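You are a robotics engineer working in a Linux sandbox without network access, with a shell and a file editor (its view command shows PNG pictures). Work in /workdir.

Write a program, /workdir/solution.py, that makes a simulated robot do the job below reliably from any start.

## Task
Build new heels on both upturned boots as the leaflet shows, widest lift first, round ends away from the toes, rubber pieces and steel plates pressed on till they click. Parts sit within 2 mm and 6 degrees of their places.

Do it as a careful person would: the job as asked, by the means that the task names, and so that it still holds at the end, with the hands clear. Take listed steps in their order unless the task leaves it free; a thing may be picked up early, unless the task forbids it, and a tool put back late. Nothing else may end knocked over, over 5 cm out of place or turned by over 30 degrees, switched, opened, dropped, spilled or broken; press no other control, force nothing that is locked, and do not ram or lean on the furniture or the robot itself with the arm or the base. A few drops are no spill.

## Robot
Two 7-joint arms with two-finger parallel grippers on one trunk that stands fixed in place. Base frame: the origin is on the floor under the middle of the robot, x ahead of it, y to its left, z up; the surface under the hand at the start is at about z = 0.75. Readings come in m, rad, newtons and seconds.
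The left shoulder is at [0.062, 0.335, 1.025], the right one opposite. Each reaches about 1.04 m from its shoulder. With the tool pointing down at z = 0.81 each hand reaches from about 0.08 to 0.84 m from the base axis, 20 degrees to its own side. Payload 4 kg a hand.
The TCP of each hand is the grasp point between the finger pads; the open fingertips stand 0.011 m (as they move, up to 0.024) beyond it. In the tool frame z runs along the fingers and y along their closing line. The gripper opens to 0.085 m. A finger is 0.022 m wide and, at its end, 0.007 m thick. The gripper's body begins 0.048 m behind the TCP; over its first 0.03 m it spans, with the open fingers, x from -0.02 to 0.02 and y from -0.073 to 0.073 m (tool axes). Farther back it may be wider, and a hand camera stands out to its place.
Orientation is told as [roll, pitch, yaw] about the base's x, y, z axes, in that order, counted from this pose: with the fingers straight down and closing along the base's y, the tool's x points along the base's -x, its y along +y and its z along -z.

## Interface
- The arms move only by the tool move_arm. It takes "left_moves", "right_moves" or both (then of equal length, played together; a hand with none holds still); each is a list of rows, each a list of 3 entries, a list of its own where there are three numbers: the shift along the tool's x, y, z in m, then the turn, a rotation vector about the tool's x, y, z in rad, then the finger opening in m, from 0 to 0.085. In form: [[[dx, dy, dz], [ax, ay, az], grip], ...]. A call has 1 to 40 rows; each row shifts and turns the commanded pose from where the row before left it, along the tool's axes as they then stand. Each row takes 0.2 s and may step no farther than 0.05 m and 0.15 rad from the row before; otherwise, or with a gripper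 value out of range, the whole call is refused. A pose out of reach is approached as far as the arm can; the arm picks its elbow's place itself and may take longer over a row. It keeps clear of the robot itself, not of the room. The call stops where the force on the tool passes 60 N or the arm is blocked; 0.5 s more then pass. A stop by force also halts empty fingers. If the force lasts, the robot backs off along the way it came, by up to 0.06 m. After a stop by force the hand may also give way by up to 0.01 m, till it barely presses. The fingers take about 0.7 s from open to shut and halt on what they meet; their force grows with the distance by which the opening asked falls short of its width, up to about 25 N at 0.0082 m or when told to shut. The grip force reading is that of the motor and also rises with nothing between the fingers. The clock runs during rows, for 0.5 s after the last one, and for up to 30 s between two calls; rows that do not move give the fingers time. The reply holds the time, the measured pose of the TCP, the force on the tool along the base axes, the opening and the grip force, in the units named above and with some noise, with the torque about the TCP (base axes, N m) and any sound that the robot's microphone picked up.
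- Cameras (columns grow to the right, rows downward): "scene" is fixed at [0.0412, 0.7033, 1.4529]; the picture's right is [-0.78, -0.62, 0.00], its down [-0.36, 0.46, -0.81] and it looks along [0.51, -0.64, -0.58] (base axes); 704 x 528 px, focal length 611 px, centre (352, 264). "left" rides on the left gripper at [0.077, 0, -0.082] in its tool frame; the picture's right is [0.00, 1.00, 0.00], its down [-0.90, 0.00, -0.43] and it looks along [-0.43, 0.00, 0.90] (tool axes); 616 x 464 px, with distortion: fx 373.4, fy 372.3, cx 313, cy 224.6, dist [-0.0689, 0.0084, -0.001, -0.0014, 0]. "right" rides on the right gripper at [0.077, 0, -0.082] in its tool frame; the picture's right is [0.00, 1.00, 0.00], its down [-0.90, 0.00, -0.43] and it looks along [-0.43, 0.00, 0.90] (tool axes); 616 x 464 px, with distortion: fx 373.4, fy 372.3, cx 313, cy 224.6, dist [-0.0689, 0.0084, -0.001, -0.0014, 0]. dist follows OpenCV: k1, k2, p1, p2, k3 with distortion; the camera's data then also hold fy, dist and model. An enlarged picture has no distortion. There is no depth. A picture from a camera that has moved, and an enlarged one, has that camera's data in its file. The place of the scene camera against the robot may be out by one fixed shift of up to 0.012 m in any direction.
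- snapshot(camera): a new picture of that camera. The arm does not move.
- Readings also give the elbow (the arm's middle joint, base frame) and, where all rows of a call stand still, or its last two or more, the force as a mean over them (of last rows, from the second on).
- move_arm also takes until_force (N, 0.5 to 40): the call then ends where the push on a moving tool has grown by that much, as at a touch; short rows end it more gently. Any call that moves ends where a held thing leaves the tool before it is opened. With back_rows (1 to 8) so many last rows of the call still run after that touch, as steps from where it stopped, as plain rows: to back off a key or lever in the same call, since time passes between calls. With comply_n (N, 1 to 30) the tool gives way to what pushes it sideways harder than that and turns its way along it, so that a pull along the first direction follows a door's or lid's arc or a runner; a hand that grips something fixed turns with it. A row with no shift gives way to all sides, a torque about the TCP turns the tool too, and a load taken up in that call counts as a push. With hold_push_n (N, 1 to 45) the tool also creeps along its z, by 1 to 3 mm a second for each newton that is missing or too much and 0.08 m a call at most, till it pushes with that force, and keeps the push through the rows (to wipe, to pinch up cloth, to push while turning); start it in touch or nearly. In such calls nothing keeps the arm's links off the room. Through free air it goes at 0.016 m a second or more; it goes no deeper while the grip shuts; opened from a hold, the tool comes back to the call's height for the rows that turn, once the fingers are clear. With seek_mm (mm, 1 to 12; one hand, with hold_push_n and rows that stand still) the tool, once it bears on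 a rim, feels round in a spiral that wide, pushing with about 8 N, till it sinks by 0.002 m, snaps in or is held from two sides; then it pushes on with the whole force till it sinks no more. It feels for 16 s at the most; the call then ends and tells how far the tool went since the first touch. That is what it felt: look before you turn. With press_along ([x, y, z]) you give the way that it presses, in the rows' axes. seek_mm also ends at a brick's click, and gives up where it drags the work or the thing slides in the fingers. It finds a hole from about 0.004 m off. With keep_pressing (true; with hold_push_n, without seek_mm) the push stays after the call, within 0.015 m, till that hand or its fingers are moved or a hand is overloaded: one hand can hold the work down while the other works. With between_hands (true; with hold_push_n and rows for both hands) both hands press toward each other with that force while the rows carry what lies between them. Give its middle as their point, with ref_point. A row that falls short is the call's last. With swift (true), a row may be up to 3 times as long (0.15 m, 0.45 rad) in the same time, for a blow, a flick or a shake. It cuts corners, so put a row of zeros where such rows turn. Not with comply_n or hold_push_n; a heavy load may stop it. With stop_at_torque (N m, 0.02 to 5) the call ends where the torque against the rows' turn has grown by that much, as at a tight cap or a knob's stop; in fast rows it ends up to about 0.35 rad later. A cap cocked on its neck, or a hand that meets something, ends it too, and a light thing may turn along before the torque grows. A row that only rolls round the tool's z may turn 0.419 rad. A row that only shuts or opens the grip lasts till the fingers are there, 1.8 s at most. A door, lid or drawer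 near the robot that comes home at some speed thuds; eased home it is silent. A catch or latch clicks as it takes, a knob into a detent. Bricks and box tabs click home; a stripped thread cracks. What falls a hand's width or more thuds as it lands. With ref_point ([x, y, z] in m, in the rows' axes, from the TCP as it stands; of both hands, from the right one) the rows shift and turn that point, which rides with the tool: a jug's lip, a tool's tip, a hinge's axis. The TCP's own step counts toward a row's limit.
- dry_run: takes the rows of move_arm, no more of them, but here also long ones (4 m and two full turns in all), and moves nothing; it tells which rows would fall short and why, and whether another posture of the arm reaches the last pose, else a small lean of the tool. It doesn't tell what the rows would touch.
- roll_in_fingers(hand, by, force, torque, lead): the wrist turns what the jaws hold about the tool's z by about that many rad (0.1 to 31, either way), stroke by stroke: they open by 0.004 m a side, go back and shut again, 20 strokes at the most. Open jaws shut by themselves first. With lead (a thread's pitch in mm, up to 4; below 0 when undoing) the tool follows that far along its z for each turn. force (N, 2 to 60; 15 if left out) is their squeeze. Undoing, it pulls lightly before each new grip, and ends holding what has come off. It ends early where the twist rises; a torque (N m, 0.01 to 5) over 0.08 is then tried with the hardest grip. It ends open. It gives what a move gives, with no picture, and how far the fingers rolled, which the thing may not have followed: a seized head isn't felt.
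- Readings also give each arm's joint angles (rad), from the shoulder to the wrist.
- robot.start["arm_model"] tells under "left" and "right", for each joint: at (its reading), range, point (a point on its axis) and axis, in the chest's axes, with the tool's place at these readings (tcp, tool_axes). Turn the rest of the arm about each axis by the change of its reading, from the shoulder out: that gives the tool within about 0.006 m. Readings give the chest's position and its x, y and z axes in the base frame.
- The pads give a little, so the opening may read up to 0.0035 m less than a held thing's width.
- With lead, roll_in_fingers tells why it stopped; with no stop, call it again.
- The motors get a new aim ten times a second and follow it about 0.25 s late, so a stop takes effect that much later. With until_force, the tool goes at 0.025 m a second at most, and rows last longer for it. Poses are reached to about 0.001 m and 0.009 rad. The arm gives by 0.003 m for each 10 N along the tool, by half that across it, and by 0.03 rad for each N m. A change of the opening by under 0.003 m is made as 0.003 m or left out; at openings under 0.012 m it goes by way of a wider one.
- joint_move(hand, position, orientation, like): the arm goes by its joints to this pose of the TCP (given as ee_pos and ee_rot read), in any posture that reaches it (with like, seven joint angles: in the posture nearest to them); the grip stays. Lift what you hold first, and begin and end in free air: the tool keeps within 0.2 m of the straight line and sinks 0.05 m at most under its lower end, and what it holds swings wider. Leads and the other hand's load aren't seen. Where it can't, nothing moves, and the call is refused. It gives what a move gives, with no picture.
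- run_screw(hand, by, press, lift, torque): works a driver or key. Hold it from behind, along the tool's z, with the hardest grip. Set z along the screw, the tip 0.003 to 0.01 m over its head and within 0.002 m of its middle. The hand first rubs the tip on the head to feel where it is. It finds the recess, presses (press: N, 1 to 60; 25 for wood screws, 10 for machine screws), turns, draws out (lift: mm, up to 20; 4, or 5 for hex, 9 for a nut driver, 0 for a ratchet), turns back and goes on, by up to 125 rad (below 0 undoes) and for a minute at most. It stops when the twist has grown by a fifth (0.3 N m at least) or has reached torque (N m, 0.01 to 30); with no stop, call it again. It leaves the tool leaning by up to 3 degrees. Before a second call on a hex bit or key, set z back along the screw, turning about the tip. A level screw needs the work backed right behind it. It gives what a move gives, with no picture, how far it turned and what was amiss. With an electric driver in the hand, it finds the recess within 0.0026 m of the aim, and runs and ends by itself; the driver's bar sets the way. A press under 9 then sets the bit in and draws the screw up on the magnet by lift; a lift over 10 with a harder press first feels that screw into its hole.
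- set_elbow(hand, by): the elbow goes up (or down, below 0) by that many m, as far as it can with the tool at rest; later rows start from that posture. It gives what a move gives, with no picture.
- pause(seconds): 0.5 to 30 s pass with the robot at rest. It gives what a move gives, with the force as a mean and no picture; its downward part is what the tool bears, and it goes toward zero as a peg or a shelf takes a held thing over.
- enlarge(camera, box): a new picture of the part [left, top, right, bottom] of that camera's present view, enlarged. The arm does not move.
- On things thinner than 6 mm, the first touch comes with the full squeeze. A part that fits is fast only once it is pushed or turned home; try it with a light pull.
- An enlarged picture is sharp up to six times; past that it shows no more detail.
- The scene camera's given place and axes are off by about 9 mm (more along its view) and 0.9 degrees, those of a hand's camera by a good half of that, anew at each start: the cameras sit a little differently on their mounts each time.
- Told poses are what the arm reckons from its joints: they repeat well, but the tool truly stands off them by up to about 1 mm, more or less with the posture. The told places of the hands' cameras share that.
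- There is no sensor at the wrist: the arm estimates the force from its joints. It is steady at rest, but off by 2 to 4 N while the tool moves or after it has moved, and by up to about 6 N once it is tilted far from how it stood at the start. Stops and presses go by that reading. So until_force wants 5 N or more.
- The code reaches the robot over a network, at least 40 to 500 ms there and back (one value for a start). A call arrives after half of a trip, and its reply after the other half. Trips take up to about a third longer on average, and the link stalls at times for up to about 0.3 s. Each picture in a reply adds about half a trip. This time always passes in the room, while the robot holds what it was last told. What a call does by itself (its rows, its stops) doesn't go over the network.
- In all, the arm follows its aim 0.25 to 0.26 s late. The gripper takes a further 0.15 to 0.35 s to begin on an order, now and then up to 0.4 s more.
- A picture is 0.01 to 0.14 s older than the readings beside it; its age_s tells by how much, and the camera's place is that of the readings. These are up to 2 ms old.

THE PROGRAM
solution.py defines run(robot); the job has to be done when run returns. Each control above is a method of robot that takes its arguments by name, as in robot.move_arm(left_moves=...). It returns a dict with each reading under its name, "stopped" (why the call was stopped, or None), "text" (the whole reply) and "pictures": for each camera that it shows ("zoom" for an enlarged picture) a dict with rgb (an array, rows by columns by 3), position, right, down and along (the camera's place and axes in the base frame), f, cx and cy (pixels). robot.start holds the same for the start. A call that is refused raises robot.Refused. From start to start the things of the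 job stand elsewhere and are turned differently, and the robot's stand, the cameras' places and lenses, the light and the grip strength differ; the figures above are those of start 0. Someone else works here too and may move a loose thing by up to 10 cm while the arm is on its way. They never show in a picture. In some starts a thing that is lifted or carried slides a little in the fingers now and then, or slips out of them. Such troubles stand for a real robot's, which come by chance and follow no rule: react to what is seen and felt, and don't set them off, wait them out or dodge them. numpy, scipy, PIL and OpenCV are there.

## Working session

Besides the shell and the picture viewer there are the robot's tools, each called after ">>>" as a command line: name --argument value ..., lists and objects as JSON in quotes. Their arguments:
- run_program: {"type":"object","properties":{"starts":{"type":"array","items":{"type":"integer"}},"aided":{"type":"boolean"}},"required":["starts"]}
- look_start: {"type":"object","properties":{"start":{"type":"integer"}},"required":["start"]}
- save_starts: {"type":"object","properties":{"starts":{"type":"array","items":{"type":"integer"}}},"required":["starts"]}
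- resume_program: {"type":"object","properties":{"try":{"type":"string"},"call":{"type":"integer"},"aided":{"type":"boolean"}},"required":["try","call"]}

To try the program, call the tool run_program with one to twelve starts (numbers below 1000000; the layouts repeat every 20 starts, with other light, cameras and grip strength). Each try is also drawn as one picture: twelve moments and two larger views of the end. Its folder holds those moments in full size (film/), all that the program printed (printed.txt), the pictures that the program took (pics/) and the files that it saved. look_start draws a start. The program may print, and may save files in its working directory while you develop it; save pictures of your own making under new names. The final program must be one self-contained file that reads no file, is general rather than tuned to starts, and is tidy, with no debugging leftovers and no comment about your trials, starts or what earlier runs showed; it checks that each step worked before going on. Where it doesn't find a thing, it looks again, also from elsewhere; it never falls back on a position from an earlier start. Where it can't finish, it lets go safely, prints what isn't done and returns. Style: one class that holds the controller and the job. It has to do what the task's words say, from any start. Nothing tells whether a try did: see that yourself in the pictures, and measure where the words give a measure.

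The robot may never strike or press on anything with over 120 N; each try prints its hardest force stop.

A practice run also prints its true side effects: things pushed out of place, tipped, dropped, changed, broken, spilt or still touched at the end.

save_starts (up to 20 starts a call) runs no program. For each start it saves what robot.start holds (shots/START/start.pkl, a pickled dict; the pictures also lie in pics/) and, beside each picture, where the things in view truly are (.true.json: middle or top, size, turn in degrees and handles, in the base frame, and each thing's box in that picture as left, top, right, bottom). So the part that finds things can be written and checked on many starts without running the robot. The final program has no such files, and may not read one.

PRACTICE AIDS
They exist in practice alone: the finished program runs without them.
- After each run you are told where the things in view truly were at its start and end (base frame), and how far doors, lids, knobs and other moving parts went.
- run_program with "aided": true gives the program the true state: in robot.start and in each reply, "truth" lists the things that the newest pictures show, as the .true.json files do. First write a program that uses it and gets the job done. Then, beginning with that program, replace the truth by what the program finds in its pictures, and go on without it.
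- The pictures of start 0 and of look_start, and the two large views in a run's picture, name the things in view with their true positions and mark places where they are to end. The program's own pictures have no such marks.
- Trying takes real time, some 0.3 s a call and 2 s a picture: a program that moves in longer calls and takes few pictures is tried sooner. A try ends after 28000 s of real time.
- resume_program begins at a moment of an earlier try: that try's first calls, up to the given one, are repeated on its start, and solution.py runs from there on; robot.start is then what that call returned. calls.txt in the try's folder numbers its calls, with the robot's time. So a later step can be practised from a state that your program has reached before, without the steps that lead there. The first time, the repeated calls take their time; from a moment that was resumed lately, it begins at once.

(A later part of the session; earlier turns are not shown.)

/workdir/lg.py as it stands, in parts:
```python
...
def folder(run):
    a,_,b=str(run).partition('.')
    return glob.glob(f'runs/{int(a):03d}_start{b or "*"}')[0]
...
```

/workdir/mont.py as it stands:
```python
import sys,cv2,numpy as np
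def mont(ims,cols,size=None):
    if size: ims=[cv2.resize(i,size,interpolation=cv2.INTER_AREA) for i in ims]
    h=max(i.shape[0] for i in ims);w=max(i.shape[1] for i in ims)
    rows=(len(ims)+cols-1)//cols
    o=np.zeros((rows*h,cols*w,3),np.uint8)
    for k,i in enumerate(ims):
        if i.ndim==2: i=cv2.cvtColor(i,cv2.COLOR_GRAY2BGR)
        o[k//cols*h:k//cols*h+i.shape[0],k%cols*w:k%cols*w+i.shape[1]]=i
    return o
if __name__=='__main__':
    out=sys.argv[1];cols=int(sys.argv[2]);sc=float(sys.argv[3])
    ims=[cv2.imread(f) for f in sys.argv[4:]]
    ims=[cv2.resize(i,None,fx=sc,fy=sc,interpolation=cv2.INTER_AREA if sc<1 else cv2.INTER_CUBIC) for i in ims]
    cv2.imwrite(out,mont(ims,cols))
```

>>> run_program --starts '[120,221,322,423,524,625,726,827,928,1029,1130,1231]'

```text
start 120: the program ran to its end; ended at 654 s after 442 calls; force stops 0; side effects: none; picture: runs/015_start120/film.png
truly, at the start (base frame, m): wide heel lift middle [0.348, 0.2, 0.772], turned -84.0 degrees; medium heel lift middle [0.349, 0.295, 0.772], turned -90.0 degrees; narrow heel lift middle [0.45, 0.2, 0.772], turned -96.0 degrees; wide heel lift middle [0.348, -0.17, 0.772], turned -96.0 degrees; medium heel lift middle [0.349, -0.265, 0.772], turned -90.0 degrees; narrow heel lift middle [0.449, -0.17, 0.772], turned -84.0 degrees; rubber top piece middle [0.45, 0.295, 0.773], turned -90.0 degrees; steel heel plate middle [0.546, 0.247, 0.768], turned -90.0 degrees; rubber top piece middle [0.45, -0.265, 0.773], turned -90.0 degrees; steel heel plate middle [0.546, -0.217, 0.768], turned -90.0 degrees; boot last stand middle [0.562, 0.015, 0.853], turned -90.0 degrees; heeling board middle [0.495, 0.015, 0.759], turned -90.0 degrees
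truly, at the end (base frame, m): wide heel lift middle [0.469, 0.077, 0.926], turned -91.0 degrees; medium heel lift middle [0.469, 0.077, 0.932], turned -91.0 degrees; narrow heel lift middle [0.47, 0.077, 0.938], turned -91.0 degrees; wide heel lift middle [0.469, -0.047, 0.926], turned -90.0 degrees; medium heel lift middle [0.469, -0.047, 0.932], turned -90.0 degrees; narrow heel lift middle [0.47, -0.047, 0.938], turned -90.0 degrees; rubber top piece middle [0.47, 0.077, 0.945], turned -90.0 degrees; steel heel plate middle [0.451, 0.077, 0.949], turned -90.0 degrees; rubber top piece middle [0.47, -0.047, 0.945], turned -91.0 degrees; steel heel plate middle [0.451, -0.047, 0.949], turned -91.0 degrees; yellow duster middle [0.399, 0.479, 0.767], its own corners [[0.306, 0.513, 0.751], [0.309, 0.43, 0.759], [0.49, 0.477, 0.751], [0.409, 0.584, 0.751]], 28% lying open; beige rag middle [0.442, -0.469, 0.767], its own corners [[0.453, -0.475, 0.753], [0.525, -0.516, 0.753], [0.374, -0.572, 0.757], [0.37, -0.429, 0.753]], 38% lying open; black-bristled shoe brush middle [0.581, -0.431, 0.768], turned -108.0 degrees; black polish lid middle [0.61, 0.41, 0.764], turned -80.0 degrees; black polish tin middle [0.61, 0.41, 0.758], turned -80.0 degrees; boot last stand middle [0.562, 0.015, 0.853], turned -90.0 degrees
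Trying again: the left wide lift is not seen in the fingers.
Both heels are built.

start 221: the program ran to its end; ended at 573 s after 407 calls; force stops 0; side effects: none; picture: runs/015_start221/film.png
truly, at the start (base frame, m): wide heel lift middle [0.448, 0.2, 0.772], turned -84.0 degrees; medium heel lift middle [0.449, 0.295, 0.772], turned -90.0 degrees; narrow heel lift middle [0.55, 0.2, 0.772], turned -96.0 degrees; wide heel lift middle [0.448, -0.17, 0.772], turned -96.0 degrees; medium heel lift middle [0.449, -0.265, 0.772], turned -90.0 degrees; narrow heel lift middle [0.549, -0.17, 0.772], turned -84.0 degrees; rubber top piece middle [0.55, 0.295, 0.773], turned -90.0 degrees; steel heel plate middle [0.646, 0.247, 0.768], turned -90.0 degrees; rubber top piece middle [0.55, -0.265, 0.773], turned -90.0 degrees; steel heel plate middle [0.646, -0.217, 0.768], turned -90.0 degrees; boot last stand middle [0.662, 0.015, 0.853], turned -90.0 degrees
truly, at the end (base frame, m): wide heel lift middle [0.569, 0.077, 0.926], turned -90.0 degrees; wide heel lift middle [0.569, -0.047, 0.926], turned -90.0 degrees; medium heel lift middle [0.569, -0.047, 0.932], turned -90.0 degrees; narrow heel lift middle [0.57, -0.047, 0.938], turned -90.0 degrees; rubber top piece middle [0.57, 0.077, 0.945], turned -90.0 degrees; steel heel plate middle [0.551, 0.077, 0.949], turned -90.0 degrees; rubber top piece middle [0.57, -0.047, 0.945], turned -90.0 degrees; yellow duster middle [0.499, 0.479, 0.767], its own corners [[0.406, 0.513, 0.751], [0.409, 0.43, 0.759], [0.59, 0.477, 0.751], [0.509, 0.584, 0.751]], 28% lying open; beige rag middle [0.542, -0.469, 0.767], its own corners [[0.553, -0.475, 0.753], [0.625, -0.516, 0.753],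 [0.474, -0.572, 0.757], [0.47, -0.429, 0.753]], 38% lying open; black-bristled shoe brush middle [0.681, -0.431, 0.768], turned -108.0 degrees; black polish lid middle [0.71, 0.41, 0.764], turned -80.0 degrees; boot last stand middle [0.662, 0.015, 0.853], turned -90.0 degrees; heeling board middle [0.595, 0.015, 0.759], turned -90.0 degrees
Both heels are built.

start 322: the program ran to its end; ended at 605 s after 416 calls; force stops 0; side effects: none; picture: runs/015_start322/film.png
truly, at the start (base frame, m): wide heel lift middle [0.348, 0.3, 0.772], turned -84.0 degrees; medium heel lift middle [0.349, 0.395, 0.772], turned -90.0 degrees; narrow heel lift middle [0.45, 0.3, 0.772], turned -96.0 degrees; wide heel lift middle [0.348, -0.07, 0.772], turned -96.0 degrees; medium heel lift middle [0.349, -0.165, 0.772], turned -90.0 degrees; narrow heel lift middle [0.449, -0.07, 0.772], turned -84.0 degrees; rubber top piece middle [0.45, 0.395, 0.773], turned -90.0 degrees; steel heel plate middle [0.546, 0.347, 0.768], turned -90.0 degrees; rubber top piece middle [0.45, -0.165, 0.773], turned -90.0 degrees; steel heel plate middle [0.546, -0.117, 0.768], turned -90.0 degrees; boot last stand middle [0.562, 0.115, 0.853], turned -90.0 degrees; heeling board middle [0.495, 0.115, 0.759], turned -90.0 degrees; black polish lid middle [0.61, 0.51, 0.764], turned -80.0 degrees; black polish tin middle [0.61, 0.51, 0.758], turned -80.0 degrees; yellow duster middle [0.399, 0.579, 0.767], its own corners [[0.306, 0.613, 0.751], [0.309, 0.53, 0.759], [0.49, 0.577, 0.751], [0.409, 0.684, 0.751]], 28% lying open; canvas white lid middle [0.6, 0.61, 0.764], turned -105.0 degrees
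truly, at the end (base frame, m): wide heel lift middle [0.469, 0.177, 0.926], turned -90.0 degrees; medium heel lift middle [0.47, 0.177, 0.932], turned -90.0 degrees; wide heel lift middle [0.469, 0.053, 0.926], turned -90.0 degrees; medium heel lift middle [0.469, 0.053, 0.932], turned -90.0 degrees; narrow heel lift middle [0.47, 0.053, 0.938], turned -90.0 degrees; rubber top piece middle [0.47, 0.177, 0.945], turned -90.0 degrees; steel heel plate middle [0.451, 0.177, 0.949], turned -91.0 degrees; rubber top piece middle [0.47, 0.053, 0.945], turned -90.0 degrees; steel heel plate middle [0.451, 0.053, 0.949], turned -90.0 degrees; yellow duster middle [0.399, 0.579, 0.767], its own corners [[0.306, 0.613, 0.751], [0.309, 0.53, 0.759], [0.49, 0.577, 0.751], [0.409, 0.684, 0.751]], 28% lying open; beige rag middle [0.442, -0.369, 0.767], its own corners [[0.453, -0.375, 0.753], [0.525, -0.416, 0.753], [0.374, -0.472, 0.757], [0.37, -0.329, 0.753]], 38% lying open; black-bristled shoe brush middle [0.581, -0.331, 0.768], turned -108.0 degrees; black polish lid middle [0.61, 0.51, 0.764], turned -80.0 degrees; boot last stand middle [0.562, 0.115, 0.853], turned -90.0 degrees; canvas white lid middle [0.6, 0.61, 0.764], turned -105.0 degrees; heeling board middle [0.495, 0.115, 0.759], turned -90.0 degrees
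Both heels are built.

start 423: the program ran to its end; ended at 561 s after 411 calls; force stops 0; side effects: none; picture: runs/015_start423/film.png
truly, at the start (base frame, m): wide heel lift middle [0.448, 0.15, 0.772], turned -84.0 degrees; medium heel lift middle [0.449, 0.245, 0.772], turned -90.0 degrees; narrow heel lift middle [0.55, 0.15, 0.772], turned -96.0 degrees; wide heel lift middle [0.448, -0.22, 0.772], turned -96.0 degrees; medium heel lift middle [0.449, -0.315, 0.772], turned -90.0 degrees; narrow heel lift middle [0.549, -0.22, 0.772], turned -84.0 degrees; rubber top piece middle [0.55, 0.245, 0.773], turned -90.0 degrees; steel heel plate middle [0.646, 0.197, 0.768], turned -90.0 degrees; rubber top piece middle [0.55, -0.315, 0.773], turned -90.0 degrees; steel heel plate middle [0.646, -0.267, 0.768], turned -90.0 degrees; boot last stand middle [0.662, -0.035, 0.853], turned -90.0 degrees; heeling board middle [0.595, -0.035, 0.759], turned -90.0 degrees; yellow duster middle [0.498, 0.429, 0.767], its own corners [[0.406, 0.463, 0.751], [0.409, 0.38, 0.759], [0.59, 0.427, 0.751], [0.509, 0.534, 0.751]], 28% lying open
truly, at the end (base frame, m): wide heel lift middle [0.569, 0.026, 0.926], turned -89.0 degrees; medium heel lift middle [0.57, 0.027, 0.932], turned -89.0 degrees; narrow heel lift middle [0.57, 0.027, 0.938], turned -89.0 degrees; wide heel lift middle [0.569, -0.097, 0.926], turned -89.0 degrees; medium heel lift middle [0.569, -0.097, 0.932], turned -89.0 degrees; narrow heel lift middle [0.57, -0.097, 0.938], turned -89.0 degrees; rubber top piece middle [0.57, 0.027, 0.945], turned -90.0 degrees; steel heel plate middle [0.551, 0.027, 0.949], turned -90.0 degrees; rubber top piece middle [0.57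, -0.097, 0.945], turned -90.0 degrees; steel heel plate middle [0.551, -0.097, 0.949], turned -90.0 degrees; yellow duster middle [0.498, 0.429, 0.767], its own corners [[0.406, 0.463, 0.751], [0.409, 0.38, 0.759], [0.59, 0.427, 0.751], [0.509, 0.534, 0.751]], 28% lying open; beige rag middle [0.542, -0.519, 0.767], its own corners [[0.553, -0.525, 0.753], [0.625, -0.566, 0.753], [0.474, -0.622, 0.757], [0.47, -0.479, 0.753]], 38% lying open; black polish lid middle [0.71, 0.36, 0.764], turned -80.0 degrees; black-bristled shoe brush middle [0.681, -0.481, 0.768], turned -108.0 degrees; black polish tin middle [0.71, 0.36, 0.758], turned -80.0 degrees; boot last stand middle [0.662, -0.035, 0.853], turned -90.0 degrees
Both heels are built.

start 524: the program ran to its end; ended at 1423 s after 952 calls; force stops 0; side effects: none; picture: runs/015_start524/film.png
truly, at the start (base frame, m): wide heel lift middle [0.348, 0.25, 0.772], turned -84.0 degrees; medium heel lift middle [0.349, 0.345, 0.772], turned -90.0 degrees; narrow heel lift middle [0.45, 0.25, 0.772], turned -96.0 degrees; wide heel lift middle [0.348, -0.12, 0.772], turned -96.0 degrees; medium heel lift middle [0.349, -0.215, 0.772], turned -90.0 degrees; narrow heel lift middle [0.449, -0.12, 0.772], turned -84.0 degrees; rubber top piece middle [0.45, 0.345, 0.773], turned -90.0 degrees; steel heel plate middle [0.546, 0.297, 0.768], turned -90.0 degrees; rubber top piece middle [0.45, -0.215, 0.773], turned -90.0 degrees; steel heel plate middle [0.546, -0.167, 0.768], turned -90.0 degrees; boot last stand middle [0.562, 0.065, 0.853], turned -90.0 degrees; heeling board middle [0.495, 0.065, 0.759], turned -90.0 degrees
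truly, at the end (base frame, m): wide heel lift middle [0.469, 0.127, 0.926], turned -91.0 degrees; medium heel lift middle [0.469, 0.127, 0.932], turned -91.0 degrees; narrow heel lift middle [0.47, 0.127, 0.938], turned -90.0 degrees; wide heel lift middle [0.469, 0.003, 0.926], turned -90.0 degrees; medium heel lift middle [0.469, 0.003, 0.932], turned -91.0 degrees; narrow heel lift middle [0.47, 0.003, 0.938], turned -91.0 degrees; rubber top piece middle [0.47, 0.127, 0.945], turned -90.0 degrees; steel heel plate middle [0.517, 0.197, 0.769], turned -73.0 degrees; rubber top piece middle [0.47, 0.003, 0.945], turned -90.0 degrees; steel heel plate middle [0.546, -0.167, 0.768], turned -90.0 degrees; yellow duster middle [0.399, 0.529, 0.767], its own corners [[0.306, 0.563, 0.751], [0.309, 0.48, 0.759], [0.49, 0.527, 0.751], [0.409, 0.634, 0.751]], 28% lying open; beige rag middle [0.442, -0.419, 0.767], its own corners [[0.453, -0.425, 0.753], [0.525, -0.466, 0.753], [0.374, -0.522, 0.757], [0.37, -0.379, 0.753]], 38% lying open; black polish lid middle [0.61, 0.46, 0.764], turned -80.0 degrees; black polish tin middle [0.61, 0.46, 0.758], turned -80.0 degrees; boot last stand middle [0.562, 0.065, 0.853], turned -90.0 degrees; canvas white lid middle [0.6, 0.56, 0.764], turned -105.0 degrees
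Trying again: the left hand was stopped on its way: stopped in row 10 (left hand): the held thing left the tool; the commanded pose is now the measured one.
Trying again: the left steel plate is nowhere to be seen.
Trying again: the left steel plate is nowhere to be seen.
Trying again: the left steel plate is nowhere to be seen.
Trying again: the fingers did not close well on the left steel plate.
Trying again: the left steel plate is nowhere to be seen.
Trying again: the left steel plate is nowhere to be seen.
Trying again: the left steel plate is nowhere to be seen.
Trying again: the left steel plate is nowhere to be seen.
Trying again: the left steel plate is nowhere to be seen.
Trying again: the left steel plate is nowhere to be seen.
Trying again: the left steel plate is nowhere to be seen.
Stopped: the left steel plate could not be fitted.
Not done on the left boot: steel plate
Not done on the right boot: steel plate

start 625: the program ran to its end; ended at 704 s after 408 calls; force stops 0; side effects: none; picture: runs/015_start625/film.png
truly, at the start (base frame, m): wide heel lift middle [0.448, 0.2, 0.772], turned -84.0 degrees; medium heel lift middle [0.449, 0.295, 0.772], turned -90.0 degrees; narrow heel lift middle [0.55, 0.2, 0.772], turned -96.0 degrees; wide heel lift middle [0.448, -0.17, 0.772], turned -96.0 degrees; medium heel lift middle [0.449, -0.265, 0.772], turned -90.0 degrees; narrow heel lift middle [0.549, -0.17, 0.772], turned -84.0 degrees; rubber top piece middle [0.55, 0.295, 0.773], turned -90.0 degrees; steel heel plate middle [0.646, 0.247, 0.768], turned -90.0 degrees; rubber top piece middle [0.55, -0.265, 0.773], turned -90.0 degrees; steel heel plate middle [0.646, -0.217, 0.768], turned -90.0 degrees; boot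 last stand middle [0.662, 0.015, 0.853], turned -90.0 degrees; heeling board middle [0.595, 0.015, 0.759], turned -90.0 degrees; yellow duster middle [0.499, 0.479, 0.767], its own corners [[0.406, 0.513, 0.751], [0.409, 0.43, 0.759], [0.59, 0.477, 0.751], [0.509, 0.584, 0.751]], 28% lying open
truly, at the end (base frame, m): wide heel lift middle [0.569, 0.077, 0.926], turned -90.0 degrees; medium heel lift middle [0.57, 0.077, 0.932], turned -90.0 degrees; narrow heel lift middle [0.57, 0.077, 0.938], turned -90.0 degrees; wide heel lift middle [0.569, -0.047, 0.926], turned -90.0 degrees; medium heel lift middle [0.569, -0.047, 0.932], turned -90.0 degrees; narrow heel lift middle [0.57, -0.047, 0.938], turned -90.0 degrees; rubber top piece middle [0.57, 0.077, 0.945], turned -90.0 degrees; steel heel plate middle [0.551, 0.077, 0.949], turned -90.0 degrees; rubber top piece middle [0.57, -0.047, 0.945], turned -90.0 degrees; steel heel plate middle [0.551, -0.047, 0.949], turned -90.0 degrees; yellow duster middle [0.499, 0.479, 0.767], its own corners [[0.406, 0.513, 0.751], [0.409, 0.43, 0.759], [0.59, 0.477, 0.751], [0.509, 0.584, 0.751]], 28% lying open; beige rag middle [0.542, -0.469, 0.767], its own corners [[0.553, -0.475, 0.753], [0.625, -0.516, 0.753], [0.474, -0.572, 0.757], [0.47, -0.429, 0.753]], 38% lying open; black-bristled shoe brush middle [0.681, -0.431, 0.768], turned -108.0 degrees; black polish lid middle [0.71, 0.41, 0.764], turned -80.0 degrees; black polish tin middle [0.71, 0.41, 0.758], turned -80.0 degrees; boot last stand middle [0.662, 0.015, 0.853], turned -90.0 degrees
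Both heels are built.

start 726: the program ran to its end; ended at 600 s after 430 calls; force stops 0; side effects: none; picture: runs/015_start726/film.png
truly, at the start (base frame, m): wide heel lift middle [0.448, 0.2, 0.772], turned -84.0 degrees; medium heel lift middle [0.449, 0.295, 0.772], turned -90.0 degrees; narrow heel lift middle [0.55, 0.2, 0.772], turned -96.0 degrees; wide heel lift middle [0.448, -0.17, 0.772], turned -96.0 degrees; medium heel lift middle [0.449, -0.265, 0.772], turned -90.0 degrees; narrow heel lift middle [0.549, -0.17, 0.772], turned -84.0 degrees; rubber top piece middle [0.55, 0.295, 0.773], turned -90.0 degrees; steel heel plate middle [0.646, 0.247, 0.768], turned -90.0 degrees; rubber top piece middle [0.55, -0.265, 0.773], turned -90.0 degrees; steel heel plate middle [0.646, -0.217, 0.768], turned -90.0 degrees; boot last stand middle [0.662, 0.015, 0.853], turned -90.0 degrees; heeling board middle [0.595, 0.015, 0.759], turned -90.0 degrees
truly, at the end (base frame, m): wide heel lift middle [0.569, 0.077, 0.926], turned -90.0 degrees; medium heel lift middle [0.569, 0.077, 0.932], turned -90.0 degrees; narrow heel lift middle [0.57, 0.077, 0.938], turned -90.0 degrees; wide heel lift middle [0.569, -0.047, 0.926], turned -90.0 degrees; medium heel lift middle [0.569, -0.047, 0.932], turned -90.0 degrees; narrow heel lift middle [0.57, -0.047, 0.938], turned -90.0 degrees; rubber top piece middle [0.57, 0.077, 0.945], turned -90.0 degrees; steel heel plate middle [0.551, 0.077, 0.949], turned -90.0 degrees; rubber top piece middle [0.57, -0.047, 0.945], turned -90.0 degrees; steel heel plate middle [0.551, -0.047, 0.949], turned -91.0 degrees; yellow duster middle [0.499, 0.479, 0.767], its own corners [[0.406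, 0.513, 0.751], [0.409, 0.43, 0.759], [0.59, 0.477, 0.751], [0.509, 0.584, 0.751]], 28% lying open; beige rag middle [0.542, -0.469, 0.767], its own corners [[0.553, -0.475, 0.753], [0.625, -0.516, 0.753], [0.474, -0.572, 0.757], [0.47, -0.429, 0.753]], 38% lying open; black-bristled shoe brush middle [0.681, -0.431, 0.768], turned -108.0 degrees; black polish lid middle [0.71, 0.41, 0.764], turned -80.0 degrees; black polish tin middle [0.71, 0.41, 0.758], turned -80.0 degrees; boot last stand middle [0.662, 0.015, 0.853], turned -90.0 degrees
Both heels are built.

start 827: the program ran to its end; ended at 624 s after 426 calls; force stops 0; side effects: none; picture: runs/015_start827/film.png
truly, at the start (base frame, m): wide heel lift middle [0.298, 0.2, 0.772], turned -84.0 degrees; medium heel lift middle [0.299, 0.295, 0.772], turned -90.0 degrees; narrow heel lift middle [0.4, 0.2, 0.772], turned -96.0 degrees; wide heel lift middle [0.298, -0.17, 0.772], turned -96.0 degrees; medium heel lift middle [0.299, -0.265, 0.772], turned -90.0 degrees; narrow heel lift middle [0.4, -0.17, 0.772], turned -84.0 degrees; rubber top piece middle [0.4, 0.295, 0.773], turned -90.0 degrees; steel heel plate middle [0.496, 0.247, 0.768], turned -90.0 degrees; rubber top piece middle [0.4, -0.265, 0.773], turned -90.0 degrees; steel heel plate middle [0.496, -0.217, 0.768], turned -90.0 degrees; boot last stand middle [0.512, 0.015, 0.853], turned -90.0 degrees; heeling board middle [0.445, 0.015, 0.759], turned -90.0 degrees; black polish lid middle [0.56, 0.41, 0.764], turned -80.0 degrees
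truly, at the end (base frame, m): wide heel lift middle [0.419, 0.077, 0.926], turned -90.0 degrees; medium heel lift middle [0.419, 0.077, 0.932], turned -90.0 degrees; narrow heel lift middle [0.42, 0.077, 0.938], turned -90.0 degrees; wide heel lift middle [0.418, -0.047, 0.926], turned -90.0 degrees; medium heel lift middle [0.419, -0.047, 0.932], turned -90.0 degrees; narrow heel lift middle [0.42, -0.047, 0.938], turned -90.0 degrees; rubber top piece middle [0.42, 0.077, 0.945], turned -90.0 degrees; steel heel plate middle [0.401, 0.077, 0.949], turned -90.0 degrees; rubber top piece middle [0.42, -0.047, 0.945], turned -90.0 degrees; steel heel plate middle [0.401, -0.047, 0.949], turned -91.0 degrees; yellow duster middle [0.348, 0.479, 0.767], its own corners [[0.256, 0.513, 0.751], [0.258, 0.43, 0.759], [0.44, 0.477, 0.751], [0.359, 0.585, 0.751]], 28% lying open; beige rag middle [0.392, -0.469, 0.767], its own corners [[0.403, -0.475, 0.753], [0.475, -0.516, 0.753], [0.325, -0.571, 0.757], [0.32, -0.429, 0.753]], 38% lying open; black-bristled shoe brush middle [0.531, -0.43, 0.768], turned -108.0 degrees; boot last stand middle [0.512, 0.015, 0.853], turned -90.0 degrees; heeling board middle [0.445, 0.015, 0.759], turned -90.0 degrees
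Both heels are built.

start 928: the program ran to its end; ended at 608 s after 405 calls; force stops 0; side effects: none; picture: runs/015_start928/film.png
truly, at the start (base frame, m): wide heel lift middle [0.448, 0.2, 0.772], turned -84.0 degrees; medium heel lift middle [0.449, 0.295, 0.772], turned -90.0 degrees; narrow heel lift middle [0.55, 0.2, 0.772], turned -96.0 degrees; wide heel lift middle [0.448, -0.17, 0.772], turned -96.0 degrees; medium heel lift middle [0.449, -0.265, 0.772], turned -90.0 degrees; narrow heel lift middle [0.549, -0.17, 0.772], turned -84.0 degrees; rubber top piece middle [0.55, 0.295, 0.773], turned -90.0 degrees; steel heel plate middle [0.646, 0.247, 0.768], turned -90.0 degrees; rubber top piece middle [0.55, -0.265, 0.773], turned -90.0 degrees; steel heel plate middle [0.646, -0.217, 0.768], turned -90.0 degrees; boot last stand middle [0.662, 0.015, 0.853], turned -90.0 degrees; heeling board middle [0.595, 0.015, 0.759], turned -90.0 degrees
truly, at the end (base frame, m): wide heel lift middle [0.569, 0.077, 0.926], turned -90.0 degrees; medium heel lift middle [0.57, 0.077, 0.932], turned -90.0 degrees; narrow heel lift middle [0.57, 0.076, 0.938], turned -90.0 degrees; wide heel lift middle [0.569, -0.047, 0.926], turned -91.0 degrees; medium heel lift middle [0.57, -0.047, 0.932], turned -91.0 degrees; narrow heel lift middle [0.57, -0.047, 0.938], turned -91.0 degrees; rubber top piece middle [0.57, 0.077, 0.945], turned -90.0 degrees; steel heel plate middle [0.551, 0.077, 0.949], turned -90.0 degrees; rubber top piece middle [0.57, -0.047, 0.945], turned -90.0 degrees; steel heel plate middle [0.551, -0.047, 0.949], turned -89.0 degrees; yellow duster middle [0.499, 0.479, 0.767], its own corners [[0.406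, 0.513, 0.751], [0.409, 0.43, 0.759], [0.59, 0.477, 0.751], [0.509, 0.584, 0.751]], 28% lying open; beige rag middle [0.542, -0.469, 0.767], its own corners [[0.553, -0.475, 0.753], [0.625, -0.516, 0.753], [0.474, -0.572, 0.757], [0.47, -0.429, 0.753]], 38% lying open; black-bristled shoe brush middle [0.681, -0.431, 0.768], turned -108.0 degrees; black polish lid middle [0.71, 0.41, 0.764], turned -80.0 degrees; black polish tin middle [0.71, 0.41, 0.758], turned -80.0 degrees; boot last stand middle [0.662, 0.015, 0.853], turned -90.0 degrees
Both heels are built.

start 1029: the program ran to its end; ended at 556 s after 417 calls; force stops 0; side effects: none; picture: runs/015_start1029/film.png
truly, at the start (base frame, m): wide heel lift middle [0.398, 0.3, 0.772], turned -84.0 degrees; medium heel lift middle [0.399, 0.395, 0.772], turned -90.0 degrees; narrow heel lift middle [0.5, 0.3, 0.772], turned -96.0 degrees; wide heel lift middle [0.398, -0.07, 0.772], turned -96.0 degrees; medium heel lift middle [0.399, -0.165, 0.772], turned -90.0 degrees; narrow heel lift middle [0.499, -0.07, 0.772], turned -84.0 degrees; rubber top piece middle [0.5, 0.395, 0.773], turned -90.0 degrees; steel heel plate middle [0.596, 0.347, 0.768], turned -90.0 degrees; rubber top piece middle [0.5, -0.165, 0.773], turned -90.0 degrees; steel heel plate middle [0.596, -0.117, 0.768], turned -90.0 degrees; boot last stand middle [0.612, 0.115, 0.853], turned -90.0 degrees; heeling board middle [0.545, 0.115, 0.759], turned -90.0 degrees
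truly, at the end (base frame, m): wide heel lift middle [0.519, 0.177, 0.926], turned -89.0 degrees; medium heel lift middle [0.519, 0.177, 0.932], turned -89.0 degrees; narrow heel lift middle [0.52, 0.177, 0.938], turned -89.0 degrees; wide heel lift middle [0.519, 0.053, 0.926], turned -90.0 degrees; medium heel lift middle [0.52, 0.053, 0.932], turned -90.0 degrees; narrow heel lift middle [0.52, 0.053, 0.938], turned -90.0 degrees; rubber top piece middle [0.52, 0.177, 0.945], turned -90.0 degrees; steel heel plate middle [0.501, 0.177, 0.949], turned -91.0 degrees; rubber top piece middle [0.52, 0.053, 0.945], turned -90.0 degrees; steel heel plate middle [0.501, 0.053, 0.949], turned -90.0 degrees; yellow duster middle [0.449, 0.579, 0.767], its own corners [[0.356, 0.613, 0.751], [0.359, 0.53, 0.759], [0.54, 0.577, 0.751], [0.459, 0.684, 0.751]], 28% lying open; beige rag middle [0.492, -0.369, 0.767], its own corners [[0.503, -0.375, 0.753], [0.575, -0.416, 0.753], [0.424, -0.472, 0.757], [0.42, -0.329, 0.753]], 38% lying open; black polish lid middle [0.66, 0.51, 0.764], turned -80.0 degrees; black-bristled shoe brush middle [0.631, -0.331, 0.768], turned -108.0 degrees; black polish tin middle [0.66, 0.51, 0.758], turned -80.0 degrees; boot last stand middle [0.612, 0.115, 0.853], turned -90.0 degrees
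Both heels are built.

start 1130: the program ran to its end; ended at 584 s after 413 calls; force stops 0; side effects: none; picture: runs/015_start1130/film.png
truly, at the start (base frame, m): wide heel lift middle [0.348, 0.3, 0.772], turned -84.0 degrees; medium heel lift middle [0.349, 0.395, 0.772], turned -90.0 degrees; narrow heel lift middle [0.45, 0.3, 0.772], turned -96.0 degrees; wide heel lift middle [0.348, -0.07, 0.772], turned -96.0 degrees; medium heel lift middle [0.349, -0.165, 0.772], turned -90.0 degrees; narrow heel lift middle [0.449, -0.07, 0.772], turned -84.0 degrees; rubber top piece middle [0.45, 0.395, 0.773], turned -90.0 degrees; steel heel plate middle [0.546, 0.347, 0.768], turned -90.0 degrees; rubber top piece middle [0.45, -0.165, 0.773], turned -90.0 degrees; steel heel plate middle [0.546, -0.117, 0.768], turned -90.0 degrees; boot last stand middle [0.562, 0.115, 0.853], turned -90.0 degrees; yellow duster middle [0.399, 0.579, 0.767], its own corners [[0.306, 0.613, 0.751], [0.309, 0.53, 0.759], [0.49, 0.577, 0.751], [0.409, 0.684, 0.751]], 28% lying open; black polish lid middle [0.61, 0.51, 0.764], turned -80.0 degrees; black polish tin middle [0.61, 0.51, 0.758], turned -80.0 degrees; heeling board middle [0.495, 0.115, 0.759], turned -90.0 degrees; canvas white lid middle [0.6, 0.61, 0.764], turned -105.0 degrees
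truly, at the end (base frame, m): wide heel lift middle [0.469, 0.177, 0.926], turned -90.0 degrees; wide heel lift middle [0.469, 0.053, 0.926], turned -90.0 degrees; medium heel lift middle [0.469, 0.053, 0.932], turned -90.0 degrees; narrow heel lift middle [0.47, 0.053, 0.938], turned -90.0 degrees; rubber top piece middle [0.47, 0.177, 0.945], turned -90.0 degrees; steel heel plate middle [0.451, 0.177, 0.949], turned -90.0 degrees; rubber top piece middle [0.47, 0.053, 0.945], turned -90.0 degrees; steel heel plate middle [0.451, 0.053, 0.949], turned -90.0 degrees; yellow duster middle [0.399, 0.579, 0.767], its own corners [[0.306, 0.613, 0.751], [0.309, 0.53, 0.759], [0.49, 0.577, 0.751], [0.409, 0.684, 0.751]], 28% lying open; beige rag middle [0.442, -0.369, 0.767], its own corners [[0.453, -0.375, 0.753], [0.525, -0.416, 0.753], [0.374, -0.472, 0.757], [0.37, -0.329, 0.753]], 38% lying open; black-bristled shoe brush middle [0.581, -0.331, 0.768], turned -108.0 degrees; black polish lid middle [0.61, 0.51, 0.764], turned -80.0 degrees; black polish tin middle [0.61, 0.51, 0.758], turned -80.0 degrees; boot last stand middle [0.562, 0.115, 0.853], turned -90.0 degrees; canvas white lid middle [0.6, 0.61, 0.764], turned -105.0 degrees; canvas white tin middle [0.6, 0.61, 0.758], turned -105.0 degrees
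Both heels are built.

start 1231: the program ran to its end; ended at 623 s after 420 calls; force stops 0; side effects: none; picture: runs/015_start1231/film.png
truly, at the start (base frame, m): wide heel lift middle [0.348, 0.2, 0.772], turned -84.0 degrees; medium heel lift middle [0.349, 0.295, 0.772], turned -90.0 degrees; narrow heel lift middle [0.45, 0.2, 0.772], turned -96.0 degrees; wide heel lift middle [0.348, -0.17, 0.772], turned -96.0 degrees; medium heel lift middle [0.349, -0.265, 0.772], turned -90.0 degrees; narrow heel lift middle [0.45, -0.17, 0.772], turned -84.0 degrees; rubber top piece middle [0.45, 0.295, 0.773], turned -90.0 degrees; steel heel plate middle [0.546, 0.247, 0.768], turned -90.0 degrees; rubber top piece middle [0.45, -0.265, 0.773], turned -90.0 degrees; steel heel plate middle [0.546, -0.217, 0.768], turned -90.0 degrees; boot last stand middle [0.562, 0.015, 0.853], turned -90.0 degrees; heeling board middle [0.495, 0.015, 0.759], turned -90.0 degrees; yellow duster middle [0.398, 0.479, 0.767], its own corners [[0.306, 0.513, 0.751], [0.308, 0.43, 0.759], [0.49, 0.477, 0.751], [0.409, 0.585, 0.751]], 28% lying open; black polish lid middle [0.61, 0.41, 0.764], turned -80.0 degrees; black polish tin middle [0.61, 0.41, 0.758], turned -80.0 degrees
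truly, at the end (base frame, m): wide heel lift middle [0.469, 0.077, 0.926], turned -91.0 degrees; medium heel lift middle [0.469, 0.077, 0.932], turned -91.0 degrees; narrow heel lift middle [0.47, 0.077, 0.938], turned -91.0 degrees; wide heel lift middle [0.468, -0.047, 0.926], turned -90.0 degrees; medium heel lift middle [0.469, -0.047, 0.932], turned -92.0 degrees; narrow heel lift middle [0.47, -0.047, 0.938], turned -89.0 degrees; rubber top piece middle [0.47, 0.077, 0.945], turned -90.0 degrees; steel heel plate middle [0.451, 0.077, 0.949], turned -90.0 degrees; rubber top piece middle [0.47, -0.047, 0.945], turned -90.0 degrees; yellow duster middle [0.398, 0.479, 0.767], its own corners [[0.306, 0.513, 0.751], [0.308, 0.43, 0.759], [0.49, 0.477, 0.751], [0.409, 0.585, 0.751]], 28% lying open; beige rag middle [0.442, -0.469, 0.767], its own corners [[0.453, -0.475, 0.753], [0.525, -0.516, 0.753], [0.375, -0.571, 0.757], [0.37, -0.429, 0.753]], 38% lying open; black polish lid middle [0.61, 0.41, 0.764], turned -80.0 degrees; black-bristled shoe brush middle [0.581, -0.43, 0.768], turned -108.0 degrees; boot last stand middle [0.562, 0.015, 0.853], turned -90.0 degrees; canvas white lid middle [0.6, 0.51, 0.764], turned -105.0 degrees; canvas white tin middle [0.6, 0.51, 0.758], turned -105.0 degrees
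Both heels are built.
```

```bash
cd /workdir; ls runs/015_start524 runs/015_start524/film; ls runs/015_start524/pics | wc -l; ls runs/015_start524/pics | grep png | tr '\n' ' ' | cut -c1-3000; grep -n "left the tool" runs/015_start524/calls.txt | head; sed -n 1,5p runs/015_start524/calls.txt | cut -c1-250; cat rp.py; cat lg.py
```

```text
runs/015_start524:
calls.txt
film
film.png
pics
printed.txt
solution.py

runs/015_start524/film:
00_0s.png
01_55s.png
02_108s.png
03_153s.png
04_241s.png
05_334s.png
06_512s.png
07_707s.png
08_877s.png
09_1028s.png
10_1272s.png
11_1423s.png
512
000_left.png 000_right.png 000_scene.png 012_left.png 019_left.png 022_left.png 026_left.png 029_left.png 034_right.png 038_right.png 042_right.png 046_right.png 049_right.png 057_left.png 061_left.png 065_left.png 070_left.png 074_left.png 078_left.png 090_left.png 093_left.png 1000_left.png 1003_left.png 1007_left.png 105_right.png 110_right.png 114_right.png 118_right.png 122_right.png 129_right.png 132_right.png 144_left.png 148_left.png 153_left.png 156_left.png 160_left.png 169_left.png 173_left.png 184_right.png 188_right.png 193_right.png 196_right.png 200_right.png 208_right.png 211_right.png 222_left.png 226_left.png 231_left.png 234_left.png 238_left.png 244_left.png 248_left.png 259_right.png 263_right.png 267_right.png 270_right.png 274_right.png 282_right.png 285_right.png 296_left.png 300_left.png 304_left.png 308_left.png 312_left.png 318_left.png 321_left.png 332_right.png 336_right.png 340_right.png 344_right.png 348_right.png 357_right.png 360_right.png 371_left.png 376_left.png 380_left.png 388_left.png 391_left.png 394_left.png 397_left.png 400_left.png 403_left.png 407_left.png 410_left.png 413_left.png 416_left.png 419_left.png 422_left.png 426_left.png 429_left.png 432_left.png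 435_left.png 438_left.png 441_left.png 447_left.png 452_left.png 457_left.png 463_left.png 466_left.png 469_left.png 472_left.png 475_left.png 478_left.png 481_left.png 484_left.png 488_left.png 491_left.png 494_left.png 497_left.png 500_left.png 503_left.png 506_left.png 509_left.png 513_left.png 518_left.png 523_left.png 528_left.png 534_left.png 537_left.png 540_left.png 543_left.png 546_left.png 549_left.png 552_left.png 555_left.png 558_left.png 562_left.png 565_left.png 568_left.png 571_left.png 574_left.png 577_left.png 580_left.png 583_left.png 588_left.png 594_left.png 599_left.png 604_left.png 607_left.png 610_left.png 613_left.png 617_left.png 620_left.png 623_left.png 626_left.png 629_left.png 632_left.png 635_left.png 638_left.png 641_left.png 644_left.png 647_left.png 653_left.png 659_left.png 662_left.png 665_left.png 668_left.png 671_left.png 674_left.png 677_left.png 680_left.png 683_left.png 687_left.png 690_left.png 693_left.png 698_left.png 701_left.png 704_left.png 707_left.png 710_left.png 713_left.png 716_left.png 720_left.png 723_left.png 726_left.png 731_left.png 734_left.png 739_left.png 742_left.png 745_left.png 751_left.png 756_left.png 759_left.png 764_left.png 767_left.png 770_left.png 773_left.png 776_left.png 782_left.png 785_left.png 788_left.png 791_left.png 794_left.png 797_left.png 800_left.png 803_left.png 806_left.png 811_left.png 814_left.png 817_left.png 820_left.png 824_left.png 827_left.png 830_left.png 833_left.png 836_left.png 839_left.png 844_left.png 847_left.png 850_left.png 853_left.png 856_left.png 860_left.png 865_left.png 868_left.png 871_left.png 874_left.png 877_left.png 880_left.png 883_left.png 886_left.png 889_left.png 892_left.png 895_left.png 898_left.png 901_left.png 905_left.png 910_left.pn
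1 14.2 s move_arm
2 18.7 s joint_move
3 24.1 s move_arm
4 26.4 s move_arm
5 27.6 s move_arm
import sys,pickle
from lg import load,folder,pics
exec(open('solution.py').read())
class End(Exception): pass
class Replay:
    Refused=RuntimeError
    def __init__(s,L,stop=None): s.L=L; s.start=L[0][2]; s.n=0; s.stop=stop or len(L)-1
    def __getattr__(s,k):
        def call(**a):
            if s.n>=s.stop: raise End()
            s.n+=1
            if s.L[s.n][0]!=k: print('DIVERGED at',s.n,k,s.L[s.n][0]); raise End()
            return s.L[s.n][2]
        return call
def at(L,c,i,hand=None):
    """view of logged snapshot i"""
    j=i
    while 'left_ee_pos' not in L[j][2]: j-=1
    c.state=L[j][2]; hand=L[i][1]['camera']
    return c.view(hand,list(L[i][2]['pictures'].values())[0])
def setup(run):
    """a controller with the run's calibration"""
    import glob,re
    L=load(run); c=Dev(Replay(L))
    for h in SIDE: c.view(h,L[0][2]['pictures'][h])
    cks=sorted(glob.glob(folder(run)+'/ck*.pkl'))
    if cks:
        ck=pickle.load(open(cks[0],'rb')); c.mount=ck['mount']; c.calibrated=ck['calibrated']; c.seat=ck['seat']; c.place=ck['place']
        return L,c
    for l in open(folder(run)+'/notes.txt'):
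        m=re.match(r'#\d+ calibrated (\w+) \[(.*?)\]',l)
        if m:
            v=np.array(m[2].split(),float)/1000; c.mount[m[1]]=c.mount[m[1]]@frame(v[:3],v[3:6]); c.calibrated.add(m[1])
    return L,c
def draw(c,view,piece,pose,sc=2,col=(0,0,255),im=None):
    if im is None: im=cv2.resize(cv2.cvtColor(view.rgb.astype(np.uint8),cv2.COLOR_RGB2BGR),None,fx=sc,fy=sc,interpolation=cv2.INTER_CUBIC)
    for u in c.project(view,apply(pose,piece.points)): cv2.circle(im,tuple(np.round((u+.5)*sc-.5).astype(int).tolist()),1,col,-1)
    return im
_out=sys.stdout
import pickle,glob,cv2,numpy as np,sys
from mont import mont
def folder(run):
    a,_,b=str(run).partition('.')
    return glob.glob(f'runs/{int(a):03d}_start{b or "*"}')[0]
def load(run):
    d=folder(run); f=open(d+'/log.pkl','rb'); L=[]
    while True:
        try: L.append(pickle.load(f))
        except Exception: break
    import re
    m=re.search(r'^RESUME=\("(\d+)_start(\d+)",(\d+)\)',open(d+'/solution.py').read(),re.M)
    if m: L=load(m[1]+'.'+m[2])[:int(m[3])+1]+L[1:]
    return L
def pics(L): return [(i,list(r['pictures'].values())[0]) for i,(k,a,r) in enumerate(L) if k in('snapshot','enlarge')]
if __name__=='__main__':
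    L=load(sys.argv[1]); P=pics(L)
    if sys.argv[2].startswith('-'): P=P[int(sys.argv[2]):]
    elif ':' in sys.argv[2]: a,b=map(int,sys.argv[2].split(':')); P=[p for p in P if a<=p[0]<=b]
    else: P=[p for p in P if str(p[0]) in sys.argv[2].split(',')]
    sc=float(sys.argv[3]) if len(sys.argv)>3 else .75
    ims=[]
    for i,p in P:
        im=cv2.resize(cv2.cvtColor(p['rgb'],cv2.COLOR_RGB2BGR),None,fx=sc,fy=sc,interpolation=cv2.INTER_AREA if sc<1 else cv2.INTER_CUBIC); cv2.putText(im,str(i),(5,20),0,.6,(0,255,255),2); ims.append(im)
    cv2.imwrite('v/a.jpg',mont(ims,min(len(ims),max(1,int(1900/616/sc)))))
```

View /workdir/runs/015_start524/film.png

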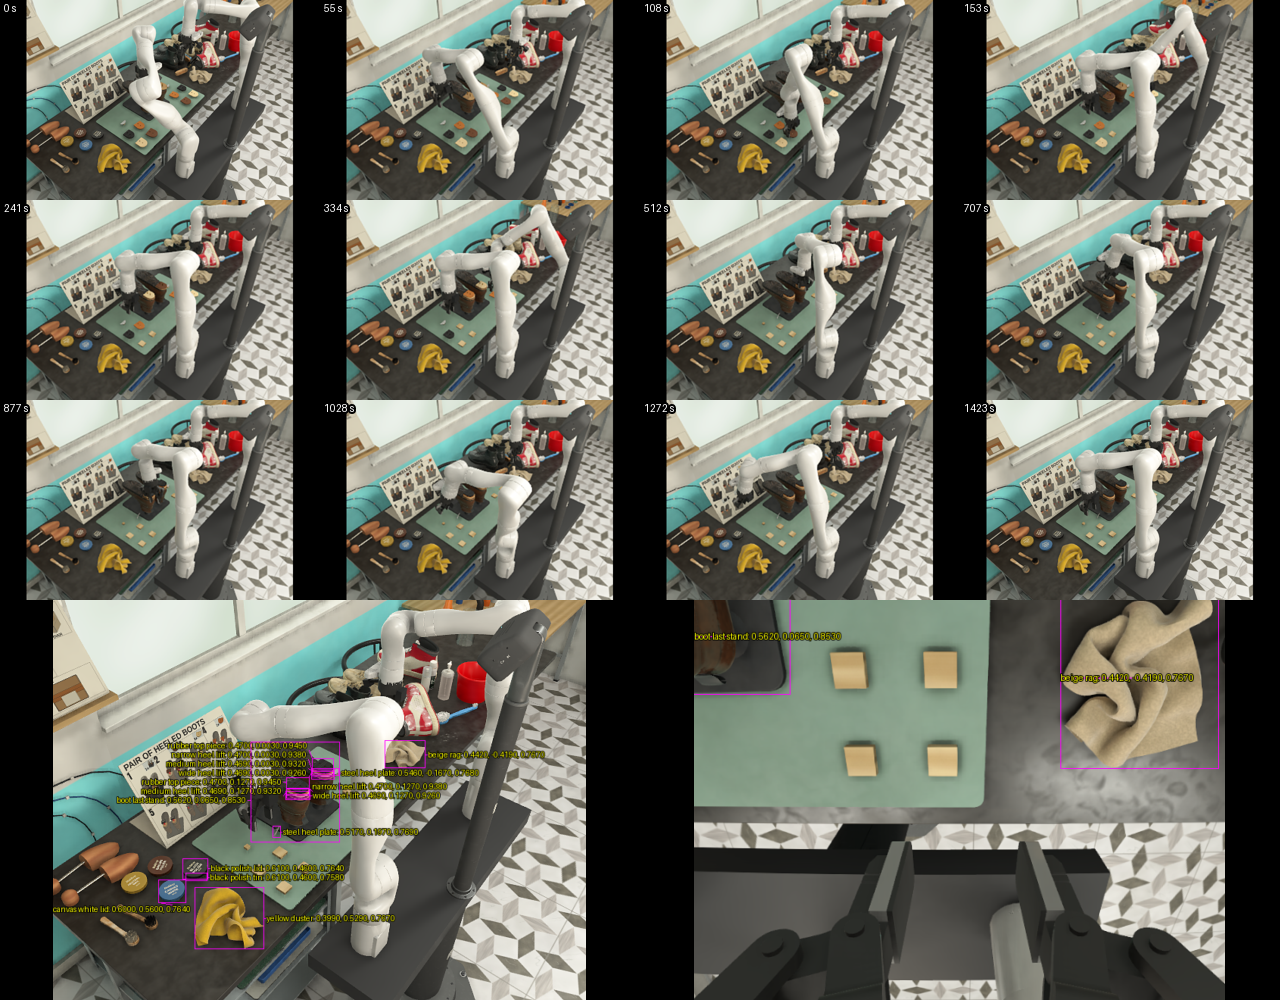

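```bash
cd /workdir && cat > pm.py <<'EOF'
import sys,glob,cv2,numpy as np
from mont import mont
from lg import folder
d=folder(sys.argv[1]); sc=float(sys.argv[3]) if len(sys.argv)>3 else .75
P=sorted((int(f.split('/')[-1].split('_')[0]),f) for f in glob.glob(d+'/pics/*.png'))
if ':' in sys.argv[2]: a,b=map(int,sys.argv[2].split(':')); P=[p for p in P if a<=p[0]<=b]
else: P=[p for p in P if str(p[0]) in sys.argv[2].split(',')]
ims=[]
for i,f in P:
    im=cv2.resize(cv2.imread(f),None,fx=sc,fy=sc,interpolation=cv2.INTER_AREA if sc<1 else cv2.INTER_CUBIC); cv2.putText(im,str(i),(5,20),0,.6,(0,255,255),2); ims.append(im)
cv2.imwrite('v/a.jpg',mont(ims,min(len(ims),max(1,int(1900/616/sc)))))
EOF
python3 pm.py 15.524 376:397 1; cat runs/015_start524/pics/388_left.json | cut -c1-600; sed -n 355,372p runs/015_start524/calls.txt
```

```text
{"position": [0.5213, 0.1508, 1.1133], "right": [0.0026, -1.0, -0.0011], "down": [-0.995, -0.0027, 0.0995], "along": [-0.0995, 0.0008, -0.995], "f": 373.4, "cx": 313.0, "cy": 224.6, "fy": 372.3, "dist": [-0.0689, 0.0084, -0.001, -0.0014, 0], "model": "radial", "age_s": 0.025}
355 504.1 s pause
356 504.1 s snapshot
357 505.8 s move_arm
358 506.9 s pause
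359 506.9 s snapshot
360 509.0 s move_arm
361 510.1 s pause
362 510.1 s snapshot
363 511.8 s move_arm
364 512.9 s pause
365 513.0 s snapshot
366 517.3 s move_arm
367 518.4 s pause
368 518.5 s snapshot
369 522.3 s move_arm
370 523.3 s pause
371 523.4 s snapshot
372 527.4 s move_arm
```

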